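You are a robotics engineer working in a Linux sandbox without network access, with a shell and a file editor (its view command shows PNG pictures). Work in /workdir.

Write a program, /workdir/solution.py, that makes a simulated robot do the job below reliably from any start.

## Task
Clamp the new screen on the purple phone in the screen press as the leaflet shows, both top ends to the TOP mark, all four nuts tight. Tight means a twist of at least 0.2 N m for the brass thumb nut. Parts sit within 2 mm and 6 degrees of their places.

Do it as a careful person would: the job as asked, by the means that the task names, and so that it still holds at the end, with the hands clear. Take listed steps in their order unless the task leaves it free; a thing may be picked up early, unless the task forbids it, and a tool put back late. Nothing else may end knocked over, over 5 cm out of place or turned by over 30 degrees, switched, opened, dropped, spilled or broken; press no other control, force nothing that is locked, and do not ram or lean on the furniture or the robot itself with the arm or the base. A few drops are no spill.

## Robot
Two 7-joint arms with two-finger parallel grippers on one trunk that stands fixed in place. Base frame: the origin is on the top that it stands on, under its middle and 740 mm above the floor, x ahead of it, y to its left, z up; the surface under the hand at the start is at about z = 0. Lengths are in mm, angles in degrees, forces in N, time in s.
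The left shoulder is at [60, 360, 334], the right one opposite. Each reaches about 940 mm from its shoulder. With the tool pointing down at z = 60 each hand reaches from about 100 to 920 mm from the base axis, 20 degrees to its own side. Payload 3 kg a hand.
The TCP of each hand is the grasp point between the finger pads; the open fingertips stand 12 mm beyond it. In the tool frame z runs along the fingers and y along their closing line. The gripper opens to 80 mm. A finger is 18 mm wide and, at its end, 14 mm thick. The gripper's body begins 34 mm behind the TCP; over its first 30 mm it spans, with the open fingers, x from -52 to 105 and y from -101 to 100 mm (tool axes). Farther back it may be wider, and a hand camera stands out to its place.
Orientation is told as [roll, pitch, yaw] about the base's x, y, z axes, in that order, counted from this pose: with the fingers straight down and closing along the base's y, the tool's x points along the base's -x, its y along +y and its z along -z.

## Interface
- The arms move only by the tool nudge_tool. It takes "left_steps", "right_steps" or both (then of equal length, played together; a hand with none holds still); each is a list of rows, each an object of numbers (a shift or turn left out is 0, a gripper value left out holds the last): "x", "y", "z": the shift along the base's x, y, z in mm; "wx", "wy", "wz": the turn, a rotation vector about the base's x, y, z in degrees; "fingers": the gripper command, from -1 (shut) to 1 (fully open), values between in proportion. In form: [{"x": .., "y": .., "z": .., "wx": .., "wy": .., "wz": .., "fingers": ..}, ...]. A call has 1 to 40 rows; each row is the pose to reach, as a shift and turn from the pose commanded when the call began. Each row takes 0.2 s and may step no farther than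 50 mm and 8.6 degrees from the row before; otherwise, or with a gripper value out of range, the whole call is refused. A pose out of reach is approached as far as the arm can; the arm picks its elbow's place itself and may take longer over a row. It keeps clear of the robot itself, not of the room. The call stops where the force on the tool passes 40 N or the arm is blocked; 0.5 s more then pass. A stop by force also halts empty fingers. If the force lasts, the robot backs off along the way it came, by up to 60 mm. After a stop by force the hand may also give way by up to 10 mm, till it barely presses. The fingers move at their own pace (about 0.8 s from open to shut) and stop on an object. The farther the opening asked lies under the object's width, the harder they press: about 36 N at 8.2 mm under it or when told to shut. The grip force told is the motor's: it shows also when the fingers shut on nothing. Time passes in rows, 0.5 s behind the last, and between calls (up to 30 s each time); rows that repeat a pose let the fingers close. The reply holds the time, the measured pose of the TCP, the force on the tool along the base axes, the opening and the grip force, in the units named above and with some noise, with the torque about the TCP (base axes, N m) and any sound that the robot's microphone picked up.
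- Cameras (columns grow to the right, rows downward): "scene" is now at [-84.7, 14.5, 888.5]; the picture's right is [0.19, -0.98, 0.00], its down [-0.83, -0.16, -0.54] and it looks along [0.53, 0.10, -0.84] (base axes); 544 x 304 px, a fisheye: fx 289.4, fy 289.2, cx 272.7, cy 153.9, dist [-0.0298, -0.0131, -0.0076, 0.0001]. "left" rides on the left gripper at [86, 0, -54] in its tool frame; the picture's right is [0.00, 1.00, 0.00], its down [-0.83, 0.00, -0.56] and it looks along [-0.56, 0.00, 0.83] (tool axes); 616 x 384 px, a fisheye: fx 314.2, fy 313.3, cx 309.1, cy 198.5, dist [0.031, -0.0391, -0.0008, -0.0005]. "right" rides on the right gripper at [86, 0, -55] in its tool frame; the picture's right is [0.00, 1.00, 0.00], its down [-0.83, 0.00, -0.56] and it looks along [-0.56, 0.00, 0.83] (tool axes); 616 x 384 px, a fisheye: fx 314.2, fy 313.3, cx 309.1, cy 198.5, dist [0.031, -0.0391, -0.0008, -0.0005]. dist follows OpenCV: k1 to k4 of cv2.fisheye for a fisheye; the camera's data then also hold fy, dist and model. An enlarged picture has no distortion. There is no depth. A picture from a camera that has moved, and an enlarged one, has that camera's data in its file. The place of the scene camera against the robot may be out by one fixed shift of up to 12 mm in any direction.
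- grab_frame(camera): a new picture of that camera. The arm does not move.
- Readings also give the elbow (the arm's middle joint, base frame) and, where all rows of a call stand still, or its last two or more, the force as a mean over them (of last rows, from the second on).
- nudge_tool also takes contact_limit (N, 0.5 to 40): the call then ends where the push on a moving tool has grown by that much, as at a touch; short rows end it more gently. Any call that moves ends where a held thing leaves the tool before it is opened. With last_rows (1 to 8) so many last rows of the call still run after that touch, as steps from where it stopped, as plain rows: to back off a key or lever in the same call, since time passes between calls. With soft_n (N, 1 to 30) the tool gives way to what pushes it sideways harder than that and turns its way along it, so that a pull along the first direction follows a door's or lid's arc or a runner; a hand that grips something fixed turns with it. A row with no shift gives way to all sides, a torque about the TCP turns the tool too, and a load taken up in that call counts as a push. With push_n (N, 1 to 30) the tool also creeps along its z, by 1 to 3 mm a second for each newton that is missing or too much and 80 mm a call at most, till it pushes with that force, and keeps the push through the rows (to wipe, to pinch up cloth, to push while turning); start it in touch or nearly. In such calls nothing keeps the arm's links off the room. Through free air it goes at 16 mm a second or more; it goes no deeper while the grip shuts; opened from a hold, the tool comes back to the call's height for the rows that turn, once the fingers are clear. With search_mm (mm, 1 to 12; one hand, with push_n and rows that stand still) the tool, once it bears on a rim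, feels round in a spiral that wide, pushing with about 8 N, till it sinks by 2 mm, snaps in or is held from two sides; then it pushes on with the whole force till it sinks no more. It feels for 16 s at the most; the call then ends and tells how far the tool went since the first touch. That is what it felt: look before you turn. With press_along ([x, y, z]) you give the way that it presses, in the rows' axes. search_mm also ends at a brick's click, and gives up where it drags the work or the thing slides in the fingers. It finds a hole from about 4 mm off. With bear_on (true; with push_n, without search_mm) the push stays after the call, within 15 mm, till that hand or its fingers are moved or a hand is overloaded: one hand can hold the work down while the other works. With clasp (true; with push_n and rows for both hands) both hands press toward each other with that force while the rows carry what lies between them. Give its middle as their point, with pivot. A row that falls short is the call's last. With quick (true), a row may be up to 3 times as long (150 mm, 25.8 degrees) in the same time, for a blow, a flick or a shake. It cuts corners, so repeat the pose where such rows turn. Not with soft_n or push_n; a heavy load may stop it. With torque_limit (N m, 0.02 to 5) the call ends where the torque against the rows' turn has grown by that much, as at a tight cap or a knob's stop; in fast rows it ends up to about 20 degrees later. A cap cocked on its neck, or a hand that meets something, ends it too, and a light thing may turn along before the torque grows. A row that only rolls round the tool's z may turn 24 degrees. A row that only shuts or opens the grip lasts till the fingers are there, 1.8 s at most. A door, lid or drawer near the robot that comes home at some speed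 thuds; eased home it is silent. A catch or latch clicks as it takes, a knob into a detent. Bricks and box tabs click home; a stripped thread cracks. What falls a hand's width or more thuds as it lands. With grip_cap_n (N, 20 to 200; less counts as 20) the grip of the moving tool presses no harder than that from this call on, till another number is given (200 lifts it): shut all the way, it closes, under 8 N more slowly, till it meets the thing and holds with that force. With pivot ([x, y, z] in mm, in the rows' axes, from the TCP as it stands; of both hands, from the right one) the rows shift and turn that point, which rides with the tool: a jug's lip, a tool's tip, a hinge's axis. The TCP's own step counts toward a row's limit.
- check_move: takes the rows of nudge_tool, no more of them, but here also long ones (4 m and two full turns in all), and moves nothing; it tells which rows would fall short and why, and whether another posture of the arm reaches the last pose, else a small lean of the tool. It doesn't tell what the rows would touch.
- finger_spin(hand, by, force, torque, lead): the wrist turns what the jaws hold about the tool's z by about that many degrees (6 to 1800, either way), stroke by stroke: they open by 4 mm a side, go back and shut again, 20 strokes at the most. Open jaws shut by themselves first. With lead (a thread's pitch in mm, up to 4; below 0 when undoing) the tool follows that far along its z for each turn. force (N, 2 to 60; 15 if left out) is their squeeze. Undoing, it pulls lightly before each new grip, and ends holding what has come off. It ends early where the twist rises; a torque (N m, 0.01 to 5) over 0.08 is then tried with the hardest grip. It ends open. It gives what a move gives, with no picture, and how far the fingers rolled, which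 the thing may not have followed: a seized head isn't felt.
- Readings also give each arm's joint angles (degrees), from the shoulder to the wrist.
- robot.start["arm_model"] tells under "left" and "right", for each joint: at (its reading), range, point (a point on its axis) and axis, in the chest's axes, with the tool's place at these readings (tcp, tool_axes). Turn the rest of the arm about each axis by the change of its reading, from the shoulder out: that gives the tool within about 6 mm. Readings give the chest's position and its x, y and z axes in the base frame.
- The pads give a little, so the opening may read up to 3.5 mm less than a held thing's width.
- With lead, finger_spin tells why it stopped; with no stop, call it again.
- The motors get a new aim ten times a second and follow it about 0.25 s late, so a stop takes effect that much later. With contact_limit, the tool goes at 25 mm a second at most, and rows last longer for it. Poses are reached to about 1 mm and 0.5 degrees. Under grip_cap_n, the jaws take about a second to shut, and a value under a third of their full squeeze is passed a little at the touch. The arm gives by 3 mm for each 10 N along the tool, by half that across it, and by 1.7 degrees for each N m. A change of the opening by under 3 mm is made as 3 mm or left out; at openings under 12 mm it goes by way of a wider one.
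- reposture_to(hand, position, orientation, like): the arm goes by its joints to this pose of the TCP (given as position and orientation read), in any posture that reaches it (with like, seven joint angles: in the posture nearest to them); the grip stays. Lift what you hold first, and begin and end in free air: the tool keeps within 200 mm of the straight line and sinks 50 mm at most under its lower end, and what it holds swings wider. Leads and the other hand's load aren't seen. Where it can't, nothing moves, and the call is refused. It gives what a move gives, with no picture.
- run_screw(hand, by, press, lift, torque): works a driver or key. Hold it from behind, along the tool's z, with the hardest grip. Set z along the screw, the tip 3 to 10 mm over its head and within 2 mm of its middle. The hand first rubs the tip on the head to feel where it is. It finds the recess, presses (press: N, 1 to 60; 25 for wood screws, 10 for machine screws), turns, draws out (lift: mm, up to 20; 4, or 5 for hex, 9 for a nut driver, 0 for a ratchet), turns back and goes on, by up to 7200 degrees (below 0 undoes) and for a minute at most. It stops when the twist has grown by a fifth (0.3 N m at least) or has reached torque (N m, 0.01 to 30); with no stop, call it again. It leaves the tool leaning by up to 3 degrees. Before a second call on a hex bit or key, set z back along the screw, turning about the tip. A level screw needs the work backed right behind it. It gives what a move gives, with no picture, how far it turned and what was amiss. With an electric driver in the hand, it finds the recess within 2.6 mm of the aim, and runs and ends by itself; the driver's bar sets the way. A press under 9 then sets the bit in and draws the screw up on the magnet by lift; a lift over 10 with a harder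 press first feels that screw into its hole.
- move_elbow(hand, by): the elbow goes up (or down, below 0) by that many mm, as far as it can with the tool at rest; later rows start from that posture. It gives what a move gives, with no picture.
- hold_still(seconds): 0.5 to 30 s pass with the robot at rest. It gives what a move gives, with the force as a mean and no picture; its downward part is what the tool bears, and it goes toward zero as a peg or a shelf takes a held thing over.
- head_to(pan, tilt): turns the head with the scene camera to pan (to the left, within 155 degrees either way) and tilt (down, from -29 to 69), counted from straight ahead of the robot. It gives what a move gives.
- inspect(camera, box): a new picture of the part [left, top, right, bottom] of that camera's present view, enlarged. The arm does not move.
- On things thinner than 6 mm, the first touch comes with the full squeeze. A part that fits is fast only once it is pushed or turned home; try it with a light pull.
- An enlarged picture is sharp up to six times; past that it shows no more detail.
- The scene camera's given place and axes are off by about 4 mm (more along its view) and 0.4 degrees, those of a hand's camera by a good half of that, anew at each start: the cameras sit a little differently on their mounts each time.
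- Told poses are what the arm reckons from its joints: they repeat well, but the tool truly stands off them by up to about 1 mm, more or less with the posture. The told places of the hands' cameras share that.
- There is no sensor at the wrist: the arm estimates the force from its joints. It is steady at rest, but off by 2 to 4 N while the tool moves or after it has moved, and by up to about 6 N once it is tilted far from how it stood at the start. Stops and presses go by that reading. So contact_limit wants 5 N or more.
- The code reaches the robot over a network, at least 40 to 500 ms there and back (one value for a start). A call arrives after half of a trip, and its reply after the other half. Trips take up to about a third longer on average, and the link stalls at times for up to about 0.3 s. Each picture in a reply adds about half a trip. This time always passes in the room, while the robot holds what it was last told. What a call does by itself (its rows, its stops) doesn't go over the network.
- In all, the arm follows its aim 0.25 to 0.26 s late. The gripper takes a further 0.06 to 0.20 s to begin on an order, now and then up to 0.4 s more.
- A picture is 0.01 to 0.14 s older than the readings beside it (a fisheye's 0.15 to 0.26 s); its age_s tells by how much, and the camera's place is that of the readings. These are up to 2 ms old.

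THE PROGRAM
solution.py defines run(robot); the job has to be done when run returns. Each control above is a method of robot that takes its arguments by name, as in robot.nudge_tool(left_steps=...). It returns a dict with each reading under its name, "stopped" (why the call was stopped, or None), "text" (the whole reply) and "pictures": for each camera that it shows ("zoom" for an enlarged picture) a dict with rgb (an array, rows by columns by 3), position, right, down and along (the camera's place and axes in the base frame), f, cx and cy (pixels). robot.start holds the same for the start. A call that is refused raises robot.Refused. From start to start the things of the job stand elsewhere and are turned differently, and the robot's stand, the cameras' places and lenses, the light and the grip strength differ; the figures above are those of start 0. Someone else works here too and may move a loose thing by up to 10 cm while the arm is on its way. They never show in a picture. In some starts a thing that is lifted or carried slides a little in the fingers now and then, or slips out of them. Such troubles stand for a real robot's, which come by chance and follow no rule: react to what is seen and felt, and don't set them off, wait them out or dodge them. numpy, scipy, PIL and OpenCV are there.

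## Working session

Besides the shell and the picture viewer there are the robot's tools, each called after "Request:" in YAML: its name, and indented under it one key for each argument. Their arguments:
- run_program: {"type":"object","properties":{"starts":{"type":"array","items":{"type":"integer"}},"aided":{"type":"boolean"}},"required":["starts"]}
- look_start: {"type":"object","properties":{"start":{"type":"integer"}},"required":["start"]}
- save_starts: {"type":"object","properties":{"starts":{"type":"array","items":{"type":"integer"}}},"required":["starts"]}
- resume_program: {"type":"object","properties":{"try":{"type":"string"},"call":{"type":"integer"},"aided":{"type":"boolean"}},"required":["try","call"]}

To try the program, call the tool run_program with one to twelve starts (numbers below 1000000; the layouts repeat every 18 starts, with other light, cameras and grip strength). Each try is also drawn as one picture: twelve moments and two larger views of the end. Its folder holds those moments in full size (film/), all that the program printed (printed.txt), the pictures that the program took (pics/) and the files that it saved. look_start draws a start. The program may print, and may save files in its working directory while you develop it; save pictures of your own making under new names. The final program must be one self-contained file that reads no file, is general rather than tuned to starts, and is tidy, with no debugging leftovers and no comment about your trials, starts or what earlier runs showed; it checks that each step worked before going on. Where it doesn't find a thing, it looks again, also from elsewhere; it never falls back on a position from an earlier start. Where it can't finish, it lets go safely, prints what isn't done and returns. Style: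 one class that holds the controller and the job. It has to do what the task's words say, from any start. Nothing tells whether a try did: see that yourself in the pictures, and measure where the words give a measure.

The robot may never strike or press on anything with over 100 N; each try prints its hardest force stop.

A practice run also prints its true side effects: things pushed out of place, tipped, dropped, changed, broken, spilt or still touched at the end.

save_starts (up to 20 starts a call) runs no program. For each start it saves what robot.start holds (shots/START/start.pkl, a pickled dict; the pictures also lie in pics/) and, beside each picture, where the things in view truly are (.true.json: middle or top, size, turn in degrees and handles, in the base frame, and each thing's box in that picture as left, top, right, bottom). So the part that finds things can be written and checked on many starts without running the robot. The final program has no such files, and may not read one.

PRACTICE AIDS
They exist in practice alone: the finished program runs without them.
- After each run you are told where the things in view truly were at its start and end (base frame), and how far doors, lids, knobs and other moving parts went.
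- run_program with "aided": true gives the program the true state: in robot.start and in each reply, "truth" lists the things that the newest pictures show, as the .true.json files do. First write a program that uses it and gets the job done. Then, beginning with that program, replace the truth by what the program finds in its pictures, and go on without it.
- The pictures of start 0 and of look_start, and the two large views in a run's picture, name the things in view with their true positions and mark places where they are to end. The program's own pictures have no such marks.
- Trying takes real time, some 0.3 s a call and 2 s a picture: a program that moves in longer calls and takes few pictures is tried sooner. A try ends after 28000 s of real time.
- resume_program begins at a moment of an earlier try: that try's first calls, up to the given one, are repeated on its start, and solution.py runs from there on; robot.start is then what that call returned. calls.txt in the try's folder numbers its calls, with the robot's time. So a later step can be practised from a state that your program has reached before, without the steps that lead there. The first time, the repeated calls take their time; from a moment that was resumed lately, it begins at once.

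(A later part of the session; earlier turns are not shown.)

```bash
cd /workdir && cat geo.py
```

```text
"""Clamps a new screen on the phone in the screen press, in the order of the leaflet.

Lengths are in mm and angles in degrees. A pose is a 4x4 matrix. A solid is a prism with rounded
corners: (pose, half sizes, corner radius). A part's own frame lies at its middle, x along its length
(toward its top end) and z up. The press's frame lies on the middle of its bed, x toward the TOP mark.
"""
import functools
import itertools
from types import SimpleNamespace

import cv2
import numpy as np
from scipy.optimize import least_squares
from scipy.spatial.transform import Rotation

# ---------------------------------------------------------------------------------------- dimensions

# Length, width, height and corner radius.
SIZE = {'phone': (132, 64, 8, 9), 'screen': (132, 64, 2, 9), 'pad': (116, 50, 10, 4), 'bar': (128, 22, 10, 0),
        'sleeve': (14, 14, 22, 7), 'washer': (20, 20, 3, 10), 'nut': (26, 26, 15, 13)}
BORE = {'sleeve': 3.5, 'washer': 3.3, 'nut': 3.3, 'bar': 3.5}
ROUND = ('sleeve', 'washer', 'nut')
NUT_HEAD = 10
MAT_TOP, BED_TOP, PLATE_TOP, GUIDE_TOP, STUD_TOP = 3, 16, -1.5, 12.1, 43.1
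STUDS = ((38, 52), (-38, -52), (38, -52), (-38, 52))
PEGS, PEG_TOP = [(x, 122) for x in (-90, -30, 30, 90)] + [(x, 107) for x in (145, 197, 249, 301)], 12
LEAFLET_WIDTH, LEAFLET_SLOPE = 420, 57

# ------------------------------------------------------------------------------------------ geometry

UP = np.array([0., 0., 1.])


def shift(x=0., y=0., z=0.):
    pose = np.eye(4)
    pose[:3, 3] = x, y, z
    return pose


def turn(x=0., y=0., z=0.):
    """The pose of a rotation vector."""
    pose = np.eye(4)
    pose[:3, :3] = cv2.Rodrigues(np.radians([float(x), float(y), float(z)]))[0]
    return pose


def inverse(pose):
    result = np.eye(4)
    result[:3, :3] = pose[:3, :3].T
    result[:3, 3] = -pose[:3, 3] @ pose[:3, :3]
    return result


def apply(pose, points):
    return np.asarray(points, float) @ pose[:3, :3].T + pose[:3, 3]


def place_of(pose):
    return pose[:3, 3].copy()


def moved(pose, by=(0, 0, 0), rotation=(0, 0, 0)):
    """The pose shifted, and turned about its own origin, along the axes of the outer frame."""
    result = turn(*rotation) @ pose
    result[:3, 3] = pose[:3, 3] + by
    return result


def rotation_between(start, end):
    return Rotation.from_matrix(end[:3, :3] @ start[:3, :3].T).as_rotvec(degrees=True)


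def unit(vectors):
    vectors = np.asarray(vectors, float)
    return vectors / np.maximum(np.linalg.norm(vectors, axis=-1, keepdims=True), 1e-9)


def angle(a, b):
    return float(np.degrees(np.arccos(np.clip(unit(a) @ unit(b), -1, 1))))


def heading(vector):
    return float(np.degrees(np.arctan2(vector[1], vector[0])))


def wrap(degrees):
    return (degrees + 180) % 360 - 180


def box(xs, ys, zs, radius=0, pose=np.eye(4)):
    """The solid that spans three ranges in the frame of pose."""
    ranges = np.array([xs, ys, zs], float)
    return pose @ shift(*ranges.mean(1)), np.abs(ranges[:, 1] - ranges[:, 0]) / 2, radius


def part_solid(kind, pose):
    return pose, np.array(SIZE[kind][:3]) / 2, SIZE[kind][3]


def distance(solid, points):
    """Signed distance of points from a solid."""
    pose, half, radius = solid
    over = np.abs((points - pose[:3, 3]) @ pose[:3, :3]) - half
    x, y, z = over[..., 0] + radius, over[..., 1] + radius, over[..., 2]
    side = np.hypot(np.maximum(x, 0), np.maximum(y, 0)) + np.minimum(np.maximum(x, y), 0) - radius
    return np.hypot(np.maximum(side, 0), np.maximum(z, 0)) + np.minimum(np.maximum(side, z), 0)


def hidden(points, eye, solids):
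    """Which points a solid hides from the eye."""
    sight = points[:, None] + unit(eye - points)[:, None] * np.r_[2:30:1.5, 30:130:3][:, None]
    result = np.zeros(len(points), bool)
    for solid in solids:
        result |= (distance(solid, sight) < 0).any(1)
    return result


def height_span(kind, pose):
    """The lowest and the highest z of a part."""
    half, along = np.array(SIZE[kind][:3]) / 2, np.abs(pose[2, :3])
    reach = half[0] * np.hypot(*along[:2]) + half[2] * along[2] if kind in ROUND else half @ along
    return pose[2, 3] - reach, pose[2, 3] + reach


def press_solids(pose):
    solids = [box((-95, 95), (-67.5, 67.5), (-BED_TOP, 0), 5, pose)]
    for x, y in STUDS:
        i, j = np.sign(x), np.sign(y)
        solids += [box((x - 3, x + 3), (y - 3, y + 3), (0, STUD_TOP), 3, pose),
                   box((66.5 * i, 71.5 * i), (20.5 * j, 37.5 * j), (0, GUIDE_TOP), 0, pose),
                   box((54.5 * i, 71.5 * i), (32.5 * j, 37.5 * j), (0, GUIDE_TOP), 0, pose)]
    return solids



def mat_solid(press):
    return box((-335, 335), (-100, 178), (-BED_TOP, MAT_TOP - BED_TOP), 5, press)


def peg_solids(press):
    return [box((x - 3, x + 3), (y - 3, y + 3), (-BED_TOP, PEG_TOP - BED_TOP), 3, press) for x, y in PEGS]


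def leaflet_solid(pose):
    return box((0, 8), (-LEAFLET_WIDTH / 2, LEAFLET_WIDTH / 2), (0, 315), 0, pose @ turn(y=90 - LEAFLET_SLOPE))


def levelled(pose):
    return shift(*pose[:3, 3]) @ turn(z=heading(pose[:3, 0]))


# The foot and the bracket of the post that carries the head, and the feet of the arms; then what stands on them.
ROBOT_FEET = [box((-52, 52), (-52, 52), (0, 55), 52), box((-95, 78), (-33, 33), (75, 125)),
              *[box((-95, 150), (y - 110, y + 110), (0, 50), 50) for y in (-360, 360)]]
ROBOT_UPRIGHTS = [box((-95, 35), (-38, 38), (0, 700)), *[box((-20, 140), (y - 80, y + 80), (0, 420), 80) for y in (-360, 360)]]
```

```bash
cd /workdir && cat vis.py
```

```text
from geo import *
# -------------------------------------------------------------------------------------------- vision


def make_camera(picture):
    """A picture with its lens and its pose (x right, y down, z along the view)."""
    pose = shift(*picture['position'])
    pose[:3, :3] = Rotation.from_matrix(np.array([picture[k] for k in ('right', 'down', 'along')]).T).as_matrix()
    return SimpleNamespace(pose=pose, focus=np.array([picture['f'], picture.get('fy', picture['f'])]),
                           centre=np.array([picture['cx'], picture['cy']]), fisheye=picture.get('dist'),
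                           image=cv2.GaussianBlur(np.asarray(picture['rgb'], np.float32), (0, 0), 0.8))


def posed(camera, pose):
    return SimpleNamespace(**{**vars(camera), 'pose': pose})


def project(camera, points):
    local = (np.asarray(points, float) - camera.pose[:3, 3]) @ camera.pose[:3, :3]
    if camera.fisheye is None:
        scale = 1 / np.maximum(local[..., 2], 1e-3)
    else:
        radius = np.hypot(local[..., 0], local[..., 1])
        theta = np.arctan2(radius, local[..., 2])
        scale = theta * np.polyval(np.r_[camera.fisheye[::-1], 1], np.minimum(theta, 1.3) ** 2) / np.maximum(radius, 1e-9)
    return local[..., :2] * scale[..., None] * camera.focus + camera.centre


def in_picture(camera, pixels, margin=2):
    return ((pixels >= margin) & (pixels <= np.array(camera.image.shape[1::-1]) - 1 - margin)).all(-1)


def sample(camera, pixels):
    pixels = pixels.astype(np.float32)
    return cv2.remap(camera.image, pixels[..., 0], pixels[..., 1], cv2.INTER_LINEAR, borderMode=cv2.BORDER_REPLICATE)


def drop_to(eye, points, z):
    """Where the lines of sight through the points meet the height z."""
    return eye + (points - eye) * ((z - eye[2]) / (points[..., 2:] - eye[2]))


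def top_view(camera, centre, half, step):
    """The picture laid onto the level plane through centre: rows along x, columns along y."""
    i, j = np.ceil(np.asarray(half) / step * np.ones(2)).astype(int)
    xs, ys = np.meshgrid(np.arange(-i, i + 1) * step, np.arange(-j, j + 1) * step, indexing='ij')
    points = np.stack([xs, ys, np.zeros_like(xs)], -1) + centre
    pixels = project(camera, points)
    blur = 0.35 * step * camera.focus[0] / np.linalg.norm(camera.pose[:3, 3] - centre)
    if blur > 0.8:
        camera = SimpleNamespace(image=cv2.GaussianBlur(camera.image, (0, 0), blur))
    return sample(camera, pixels), points, in_picture(camera, pixels)


def colour_mask(colour, image):
    red, green, blue = np.moveaxis(image + 3, -1, 0)
    if colour == 'red':
        return (red > 1.6 * green) & (red > 1.55 * blue) & (blue > 0.6 * green)
    if colour == 'yellow':
        return ((blue < 0.46 * green) | (green > 225) & (blue < 0.8 * green)) & (red < 1.75 * green) & (red > 0.9 * green)
    if colour == 'purple':
        return (blue > 1.35 * green) & (red > 1.08 * green)
    if colour == 'green':
        return (green > 1.4 * red) & (green > 1.12 * blue)
    return np.max([red, green, blue], 0) < 1.42 * np.min([red, green, blue], 0)


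COLOUR = {'phone': 'purple', 'screen': 'grey', 'pad': 'yellow', 'bar': 'red', 'sleeve': 'grey', 'washer': 'grey',
          'nut': 'yellow'}
SEEN = 0.5  # the least score of a fit that counts


# An edge model has a row for each sample: its point, its tangent, and the normals of the wall and the cap that meet there.
def line(start, end, count, wall=(0, 0, 0), cap=UP):
    start, end = np.array(start, float), np.array(end, float)
    points = start + (np.arange(count)[:, None] + 0.5) / count * (end - start)
    return np.stack(np.broadcast_arrays(points, unit(end - start), np.array(wall, float), np.array(cap, float)), 1)


def circle(radius, z, count, cap=1, wall=1, x=0., y=0.):
    around = (np.arange(count) + 0.5) * 2 * np.pi / count
    out = np.stack([np.cos(around), np.sin(around), np.zeros(count)], 1)
    return np.stack(np.broadcast_arrays(out * radius + (x, y, z), np.cross(UP, out), out * wall, UP * cap), 1)


def rectangle(half_x, half_y, z, corner, counts, cap=1):
    x, y = half_x - corner, half_y - corner
    return np.concatenate([edge for s in (-1, 1) for edge in (
        line((-x, s * half_y, z), (x, s * half_y, z), counts[0], (0, s, 0), UP * cap),
        line((s * half_x, -y, z), (s * half_x, y, z), counts[1], (s, 0, 0), UP * cap))])


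def edge_model(kind):
    """The sharp edges of a thing, and its cylinders (x, y, radius, lower z, upper z)."""
    if kind == 'leaflet':
        half, rise = LEAFLET_WIDTH / 2, 110 * np.array([np.cos(np.radians(LEAFLET_SLOPE)), 0, np.sin(np.radians(LEAFLET_SLOPE))])
        return np.concatenate([line((0, -half, 0), (0, half, 0), 30)]
                              + [line((0, y, 0), rise + (0, y, 0), 18) for y in (-half, half)]), []
    if kind == 'press':
        edges = [rectangle(59.2, 26.2, -0.3, 2, (20, 10)), rectangle(94.8, 67.5, PLATE_TOP, 8, (16, 12))]
        for x, y in STUDS:
            i, j = np.sign(x), np.sign(y)
            edges += [circle(2, STUD_TOP, 8, x=x, y=y),
                      line((71.5 * i, 36.5 * j, GUIDE_TOP), (71.5 * i, 21.5 * j, GUIDE_TOP), 5, cap=(-i, 0, 0)),
                      line((70.5 * i, 37.5 * j, GUIDE_TOP), (55.5 * i, 37.5 * j, GUIDE_TOP), 5, cap=(0, -j, 0)),
                      line((71.5 * i, 36.5 * j, PLATE_TOP), (71.5 * i, 21.5 * j, PLATE_TOP), 5, cap=(i, 0, 0)),
                      line((70.5 * i, 37.5 * j, PLATE_TOP), (55.5 * i, 37.5 * j, PLATE_TOP), 5, cap=(0, j, 0))]
        return np.concatenate(edges), [(x, y, 2.97, 12, 41) for x, y in STUDS]
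    length, width, height, corner = SIZE[kind]
    top = height / 2
    if kind in ROUND:
        radius = corner * (0.977 if kind == 'nut' else 0.995)
        bottom = top - NUT_HEAD if kind == 'nut' else -top
        edges = [circle(radius, top, 36), circle(radius, bottom, 36, -1),
                 circle(BORE[kind], top, 20, 1, 0), circle(BORE[kind], -top, 20, -1, 0)]
        return np.concatenate(edges), [] if kind == 'washer' else [(0, 0, radius, bottom, top)]
    edges = [rectangle(length / 2, width / 2, top * cap, corner + 1, (20, 8), cap) for cap in (1, -1)]
    if kind == 'bar':
        edges += [circle(BORE[kind], top * cap, 12, cap, 0, x) for cap in (1, -1) for x in (-52, 52)]
    return np.concatenate(edges), []


EDGES = {kind: edge_model(kind) for kind in (*SIZE, 'press', 'leaflet')}


def visible_edges(kind, pose, eye, occluders=()):
    """Points and tangents, in the thing's frame, of the edges that the eye sees."""
    edges, cylinders = EDGES[kind]
    local_eye = apply(inverse(pose), eye)
    facing = np.einsum('nkj,nj->nk', edges[:, 2:], unit(local_eye - edges[:, 0]))
    seen = [edges[facing.max(1) > np.where(edges[:, 2].any(1), 0, 0.12)]]
    for x, y, radius, low, high in cylinders:
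        toward = (local_eye - (x, y, 0)) * (1, 1, 0)
        if np.linalg.norm(toward) > 0.2 * np.linalg.norm(local_eye):
            lean = radius / np.linalg.norm(toward)
            for side in (-1, 1):
                foot = (x, y, 0) + radius * (lean * unit(toward) + side * np.sqrt(1 - lean ** 2) * np.cross(UP, unit(toward)))
                seen.append(line(foot + UP * low, foot + UP * high, 8))
    seen = np.concatenate(seen)
    seen = seen[~hidden(apply(pose, seen[:, 0]), eye, occluders)]
    return seen[:, 0], seen[:, 1]


def match_edges(camera, pose, points, tangents, reach):
    """For each edge sample the picture's edge across it: pixel, normal and strength (0 where there is none)."""
    pixels = project(camera, apply(pose, points))
    along = unit(project(camera, apply(pose, points + 0.1 * tangents)) - pixels)
    normals = along[:, ::-1] * (-1, 1)
    offsets = np.arange(-np.ceil(reach) - 1, np.ceil(reach) + 1.1, 0.5)
    across = pixels[:, None] + offsets[:, None] * normals[:, None]
    profile = np.mean([sample(camera, across + k * along[:, None]) for k in (-2, -1, 0, 1, 2)], 0)
    contrast = np.linalg.norm(profile[:, 4:] - profile[:, :-4], axis=2) / np.sqrt(profile[:, 2:-2].mean(2) + 10)
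    before, here, after = contrast[:, :-2], contrast[:, 1:-1], contrast[:, 2:]
    nearness = np.exp(-(offsets[3:-3] / reach) ** 2 * 1.5)
    merit = np.where((here >= before) & (here > after) & (here > 0.35), here / (here + 1.2) * nearness, 0)
    rows, best = np.arange(len(points)), merit.argmax(1)
    before, here, after = before[rows, best], here[rows, best], after[rows, best]
    offset = offsets[best + 3] + 0.25 * (before - after) / np.minimum(before - 2 * here + after, -1e-6)
    strength = np.where((merit[rows, best] > 0) & in_picture(camera, pixels, 4), np.minimum(here / 1.0, 1), 0)
    return pixels + normals * np.clip(offset, -reach, reach)[:, None], normals, strength


def fit(cameras, kind, pose, reach, spread, occluders=()):
    """Draws a pose onto the edges in the pictures; returns it and the share of its edges that are there.

    reach is how far off the edges may be, spread how far the pose may be: along and about x, y and z.
    """
    start, stiffness = pose, 1 / np.asarray(spread, float) ** 2
    scales = [camera.focus[0] / np.linalg.norm(place_of(camera.pose) - place_of(pose)) for camera in cameras]
    score = 0
    for share in (1, 0.7, 0.5, 0.3, 0.15, 0):
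        if share in (1, 0.5, 0.15):
            models = [visible_edges(kind, pose, place_of(camera.pose), occluders) for camera in cameras]
        found = [(camera, points, max(2.5, share * reach * scale), *match_edges(camera, pose, points, tangents, max(2.5, share * reach * scale)))
                 for camera, scale, (points, tangents) in zip(cameras, scales, models) if len(points)]
        if not found:
            return start, 0

        def errors(trial):
            return np.concatenate([((project(c, apply(trial, p)) - q) * n).sum(1) for c, p, _, q, n, _ in found])

        strength = np.concatenate([f[5] for f in found])
        tolerance = np.concatenate([np.full(len(f[1]), f[2] / 3) for f in found])
        for _ in range(3):
            error = errors(pose)
            slope = np.stack([errors(moved(pose, d[:3], d[3:])) - error for d in np.eye(6) * 0.01], 1) / 0.01
            weight = strength / (1 + (error / tolerance) ** 2) / (2 * tolerance) ** 2
            drift = np.r_[place_of(pose) - place_of(start), rotation_between(start, pose)]
            step = -np.linalg.solve(slope.T @ (slope * weight[:, None]) + np.diag(stiffness),
                                    slope.T @ (weight * error) + stiffness * drift)
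            pose = moved(pose, step[:3], step[3:])
        framed = np.concatenate([in_picture(f[0], f[3], 4) for f in found])
        slack = np.concatenate([np.full(len(f[1]), max(1.0, 0.3 * scale)) for f, scale in zip(found, scales)])
        score = (strength * np.exp(-0.5 * (errors(pose) / slack) ** 2)).sum() / max(framed.sum(), 0.6 * len(framed), 25)
    return pose, float(score)


def slide_templates(camera, kind, poses, radius, step, occluders=()):
    """Slides each pose level through the picture, by up to radius; returns (merit, best place), the best first."""
    eye = place_of(camera.pose)
    centre = np.mean([place_of(pose) for pose in poses], 0)
    templates = []
    for pose in poses:
        points, tangents = visible_edges(kind, pose, eye, occluders)
        flat = drop_to(eye, apply(pose, points), centre[2])
        along = drop_to(eye, apply(pose, points + 0.1 * tangents), centre[2]) - flat
        bins = np.round(np.arctan2(along[:, 0], -along[:, 1]) / np.pi * 8).astype(int) % 8
        templates.append((np.round((flat - centre)[:, :2] / step).astype(int), bins))
    slide = int(np.ceil(radius / step))
    half = min(max(np.abs(cells).max(initial=0) for cells, _ in templates), 300) + slide + 1
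    image, _, valid = top_view(camera, centre, half * step, step)
    middle = image.shape[0] // 2
    image = np.sqrt(image + 10)
    by_x, by_y = cv2.Sobel(image, -1, 0, 1), cv2.Sobel(image, -1, 1, 0)
    total = np.sqrt((by_x ** 2 + by_y ** 2).sum(2)) + 1e-6
    response = []
    for direction in np.arange(8) * np.pi / 8:
        part = np.linalg.norm(by_x * np.cos(direction) + by_y * np.sin(direction), axis=2)
        edge = (part / total) ** 8 * total ** 2 / (total ** 2 + 2.5 ** 2) * valid
        response.append(cv2.GaussianBlur(cv2.dilate(edge.astype(np.float32), np.ones((3, 3))), (0, 0), 0.7))
    results = []
    for pose, (cells, bins) in zip(poses, templates):
        merit = np.zeros((2 * slide + 1,) * 2, np.float32)
        for (i, j), k in zip(cells + middle, bins):
            if slide <= min(i, j) and max(i, j) + slide < image.shape[0]:
                merit += response[k][i - slide:i + slide + 1, j - slide:j + slide + 1]
        best = np.array(np.unravel_index(merit.argmax(), merit.shape)) - slide
        results.append((merit.max() / max(len(cells), 25), shift(*best * step * (eye[2] - pose[2, 3]) / (eye[2] - centre[2])) @ pose))
    return sorted(results, key=lambda result: -result[0])


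def colour_share(camera, kind, pose, occluders=()):
    """How much of a part's upper side has the part's colour."""
    half, eye = np.array(SIZE[kind][:3]) / 2, place_of(camera.pose)
    around = np.linspace(0, 2 * np.pi, 24, endpoint=False)
    ring = np.stack([np.cos(around), np.sin(around), np.zeros(24)], 1)
    if kind in ROUND:
        points = 0.75 * half * ring + UP * half * np.sign(apply(inverse(pose), eye)[2]) * (0.3 if kind == 'nut' else 0.6)
    elif kind == 'phone':
        points = np.stack([np.repeat([-56, -53, 53, 56], 6), np.tile(np.linspace(-20, 20, 6), 4), np.full(24, 3)], 1)
    else:
        points = half * (ring * (0.7, 0.5, 0) + UP * 0.5 * np.sign(pose[2, 2]))
    points = apply(pose, points)
    pixels = project(camera, points)
    seen = in_picture(camera, pixels) & ~hidden(points, eye, occluders)
    share = colour_mask(COLOUR[kind], sample(camera, pixels[None])[0])[seen].sum() / max(seen.sum(), 1)
    return min(1, 2 * share) if kind == 'phone' else share


def locate(camera, kind, poses, radius, spread, occluders=(), tries=4):
    """The best fit of a thing near one of the given poses, and its score from 0 to 1."""
    pixel = np.linalg.norm(place_of(camera.pose) - place_of(poses[0])) / camera.focus[0]
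    step = max(0.6 if kind in ROUND else 1.0, 0.8 * pixel) * (2 if kind == 'leaflet' else 1)
    best = poses[0], 0
    for _, pose in slide_templates(camera, kind, poses, radius, step, occluders)[:tries]:
        pose, score = fit([camera], kind, pose, 2.5 * step, spread, occluders)
        if kind in COLOUR:
            score *= min(1, 0.3 + colour_share(camera, kind, pose, occluders))
        if score > best[1]:
            best = pose, score
        if score > 0.85:
            break
    return best


def resting_poses(kind, eye, place, floors, yaws=()):
    """The ways in which a part may rest on the floors, on the line of sight through place."""
    if kind in ROUND:
        leans = {'sleeve': [(90, 10, 180)], 'washer': [(15, 60, 360)],
                 'nut': [(20, 45, 360), (40, 30, 360), (90, 20, 360), (180, 360, 360)]}[kind]
        turns = [np.eye(4)] + [turn(z=yaw) @ turn(y=lean) for lean, step, end in leans for yaw in range(0, end, step)]
    else:
        turns = [turn(z=yaw) @ turn(x=roll) for roll in ((0, 90) if kind == 'bar' else (0,)) for yaw in yaws]
    return [shift(*drop_to(eye, place, floor - height_span(kind, pose)[0])) @ pose for floor in floors for pose in turns]


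def patch_mask(kind, image, valid):
    """The cells of a top view that have the look of a kind of thing."""
    light, mask = image.mean(2), colour_mask(COLOUR.get(kind, 'grey'), image)
    usual = np.median(light[valid])
    if kind == 'sleeve':
        mask &= light > 1.25 * np.maximum(cv2.medianBlur(light.astype(np.uint8), 51), 0.8 * usual)
    elif kind in ('washer', 'screen', 'press'):
        mask = (light < 0.62 * usual) & (image.max(2) - image.min(2) < 0.25 * usual)
        mask = cv2.morphologyEx(mask.astype(np.uint8), cv2.MORPH_OPEN, np.ones((4, 4) if kind == 'washer' else (11, 11)))
    return cv2.morphologyEx((mask & valid).astype(np.uint8), cv2.MORPH_CLOSE, np.ones((3, 3)))


def blank_out(mask, corner, eye, solid):
    """Clears the cells of a top view (1 mm each, the first at corner) that a solid covers."""
    pose, half, _ = solid
    outline = apply(pose, (half + 2) * list(itertools.product((-1, 1), repeat=3)))
    if outline[:, 2].max() < eye[2] - 10:
        cells = np.round(drop_to(eye, outline, corner[2]) - corner)[:, 1::-1].astype(np.int32)
        cv2.fillConvexPoly(mask, cv2.convexHull(cells), 0)


def detect(camera, kind, centre, half, spread, floors, occluders=()):
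    """Every thing of a kind in a patch of the table, as (pose, score); floors tells what it may rest on at a place."""
    eye, found = place_of(camera.pose), []
    area = 6200 if kind == 'press' else SIZE[kind][0] * SIZE[kind][1]
    image, points, valid = top_view(camera, np.array([centre[0], centre[1], 14]), half, 1)
    if not valid.any():
        return found
    mask = patch_mask(kind, image, valid)
    for solid in occluders:
        blank_out(mask, points[0, 0], eye, solid)
    for _ in range(15):
        _, labels, stats, _ = cv2.connectedComponentsWithStats(mask)
        sizes = stats[1:, cv2.CC_STAT_AREA] * (stats[1:, cv2.CC_STAT_AREA] < 4 * area)
        if sizes.max(initial=0) < 0.15 * area:
            break
        patch = labels == sizes.argmax() + 1
        middle, sides, yaw = cv2.minAreaRect(points[patch][:, :2].astype(np.float32))
        place = np.array([*middle, 14])
        yaws = yaw + 90 * (sides[1] > sides[0]) + np.arange(-5, 6, 2.5)
        if kind == 'press':
            poses, radius = [shift(*place) @ turn(z=yaw) for yaw in yaws], 10
        else:
            poses = resting_poses(kind, eye, place, floors(place), yaws)
            radius = 10 + abs(max(sides) - SIZE[kind][0]) / 2
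        pose, score = locate(camera, kind, poses, radius, spread, occluders)
        if score < SEEN:
            mask[patch] = 0
            continue
        found.append((pose, score))
        for solid in press_solids(pose) if kind == 'press' else [part_solid(kind, pose)]:
            blank_out(mask, points[0, 0], eye, solid)
    return found


def at_rest(camera, kind, pose, floors, sharp):
    """A fitted pose put in order: upper side up where both are alike, and flat on its floor where it may well be."""
    if pose[2, 2] < 0 and (kind != 'nut' or not sharp):
        pose = pose @ turn(x=180)
    tilt = angle(pose[:3, 2], UP)
    flat = tilt < (3 if sharp else 25)
    if kind in ROUND:
        pose = shift(*pose[:3, 3]) @ (np.eye(4) if flat else turn(z=heading(pose[:3, 2])) @ turn(y=tilt))
    if flat:
        heights = np.array(floors) + SIZE[kind][2] / 2
        z = heights[np.abs(heights - pose[2, 3]).argmin()]
        if abs(z - pose[2, 3]) < 2.5 or not sharp:
            pose = moved(levelled(pose), drop_to(place_of(camera.pose), place_of(pose), z) - place_of(pose))
    if kind in ('phone', 'screen') and green_share(camera, pose @ turn(z=180)) > green_share(camera, pose):
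        pose = pose @ turn(z=180)
    return pose


def patch_colours(camera, pose, xs, ys, z):
    """The colours of a level rectangle in the frame of pose, as far as it is in the picture."""
    pixels = project(camera, apply(pose, list(itertools.product(np.arange(*xs, 0.5), np.arange(*ys, 0.5), [z]))))
    return sample(camera, pixels[None])[0][in_picture(camera, pixels)]


def green_share(camera, pose):
    """The phone has its green board, and the screen its green label, at the top end."""
    colours = patch_colours(camera, pose, (25, 58), (-22, 22), 1)
    return colour_mask('green', colours).sum() / max(len(colours), 1)


def lettering(camera, press):
    """How much dark print the press's plate has where the TOP mark belongs."""
    light = patch_colours(camera, press, (74, 92), (-6, 6), PLATE_TOP).mean(1)
    return 1 - np.percentile(light, 5) / np.median(light) if len(light) else 0


def hand_eye(cameras, presses):
    """The error of a hand camera's mount, and the press's pose, from its fits in pictures from several sides."""
    start = levelled(presses[0])
    start[:3, 3] = *np.mean([press[:2, 3] for press in presses], 0), BED_TOP
    # The unknowns: the mount's error, the press's shift and turn, and the arm's own small error at each picture.
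    spread = np.r_[3, 3, 3, .25, .25, .25, 20, 20, 5, np.tile([.15, .15, .15, .03, .03, .03], len(cameras))]

    def unpack(x):
        error = shift(*x[:3]) @ turn(*x[3:6])
        views = [posed(camera, moved(camera.pose @ error, e[:3], e[3:])) for camera, e in zip(cameras, x[9:].reshape(-1, 6))]
        return error, moved(start, (*x[6:8], 0), UP * x[8]), views

    def residuals(x):
        _, press, views = unpack(x)
        misses = np.concatenate([((project(view, apply(press, points)) - pixels) * normals).sum(1) * strength
                                 for view, (points, pixels, normals, strength) in zip(views, matches)]) / tolerance
        return np.r_[np.sign(misses) * np.sqrt(np.log1p(misses ** 2)), x / spread]

    x, views = np.zeros(len(spread)), cameras
    for tolerance in (10, 2, 0.7, 0.5):
        matches = []
        for view, press in zip(views, presses):
            points, tangents = visible_edges('press', press, place_of(view.pose))
            matches.append((points, *match_edges(view, press, points, tangents, max(2.5, min(2 * tolerance, 4)))))
        x = least_squares(residuals, x, max_nfev=25).x
        error, press, views = unpack(x)
        presses = [press] * len(views)
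    return error, press
```

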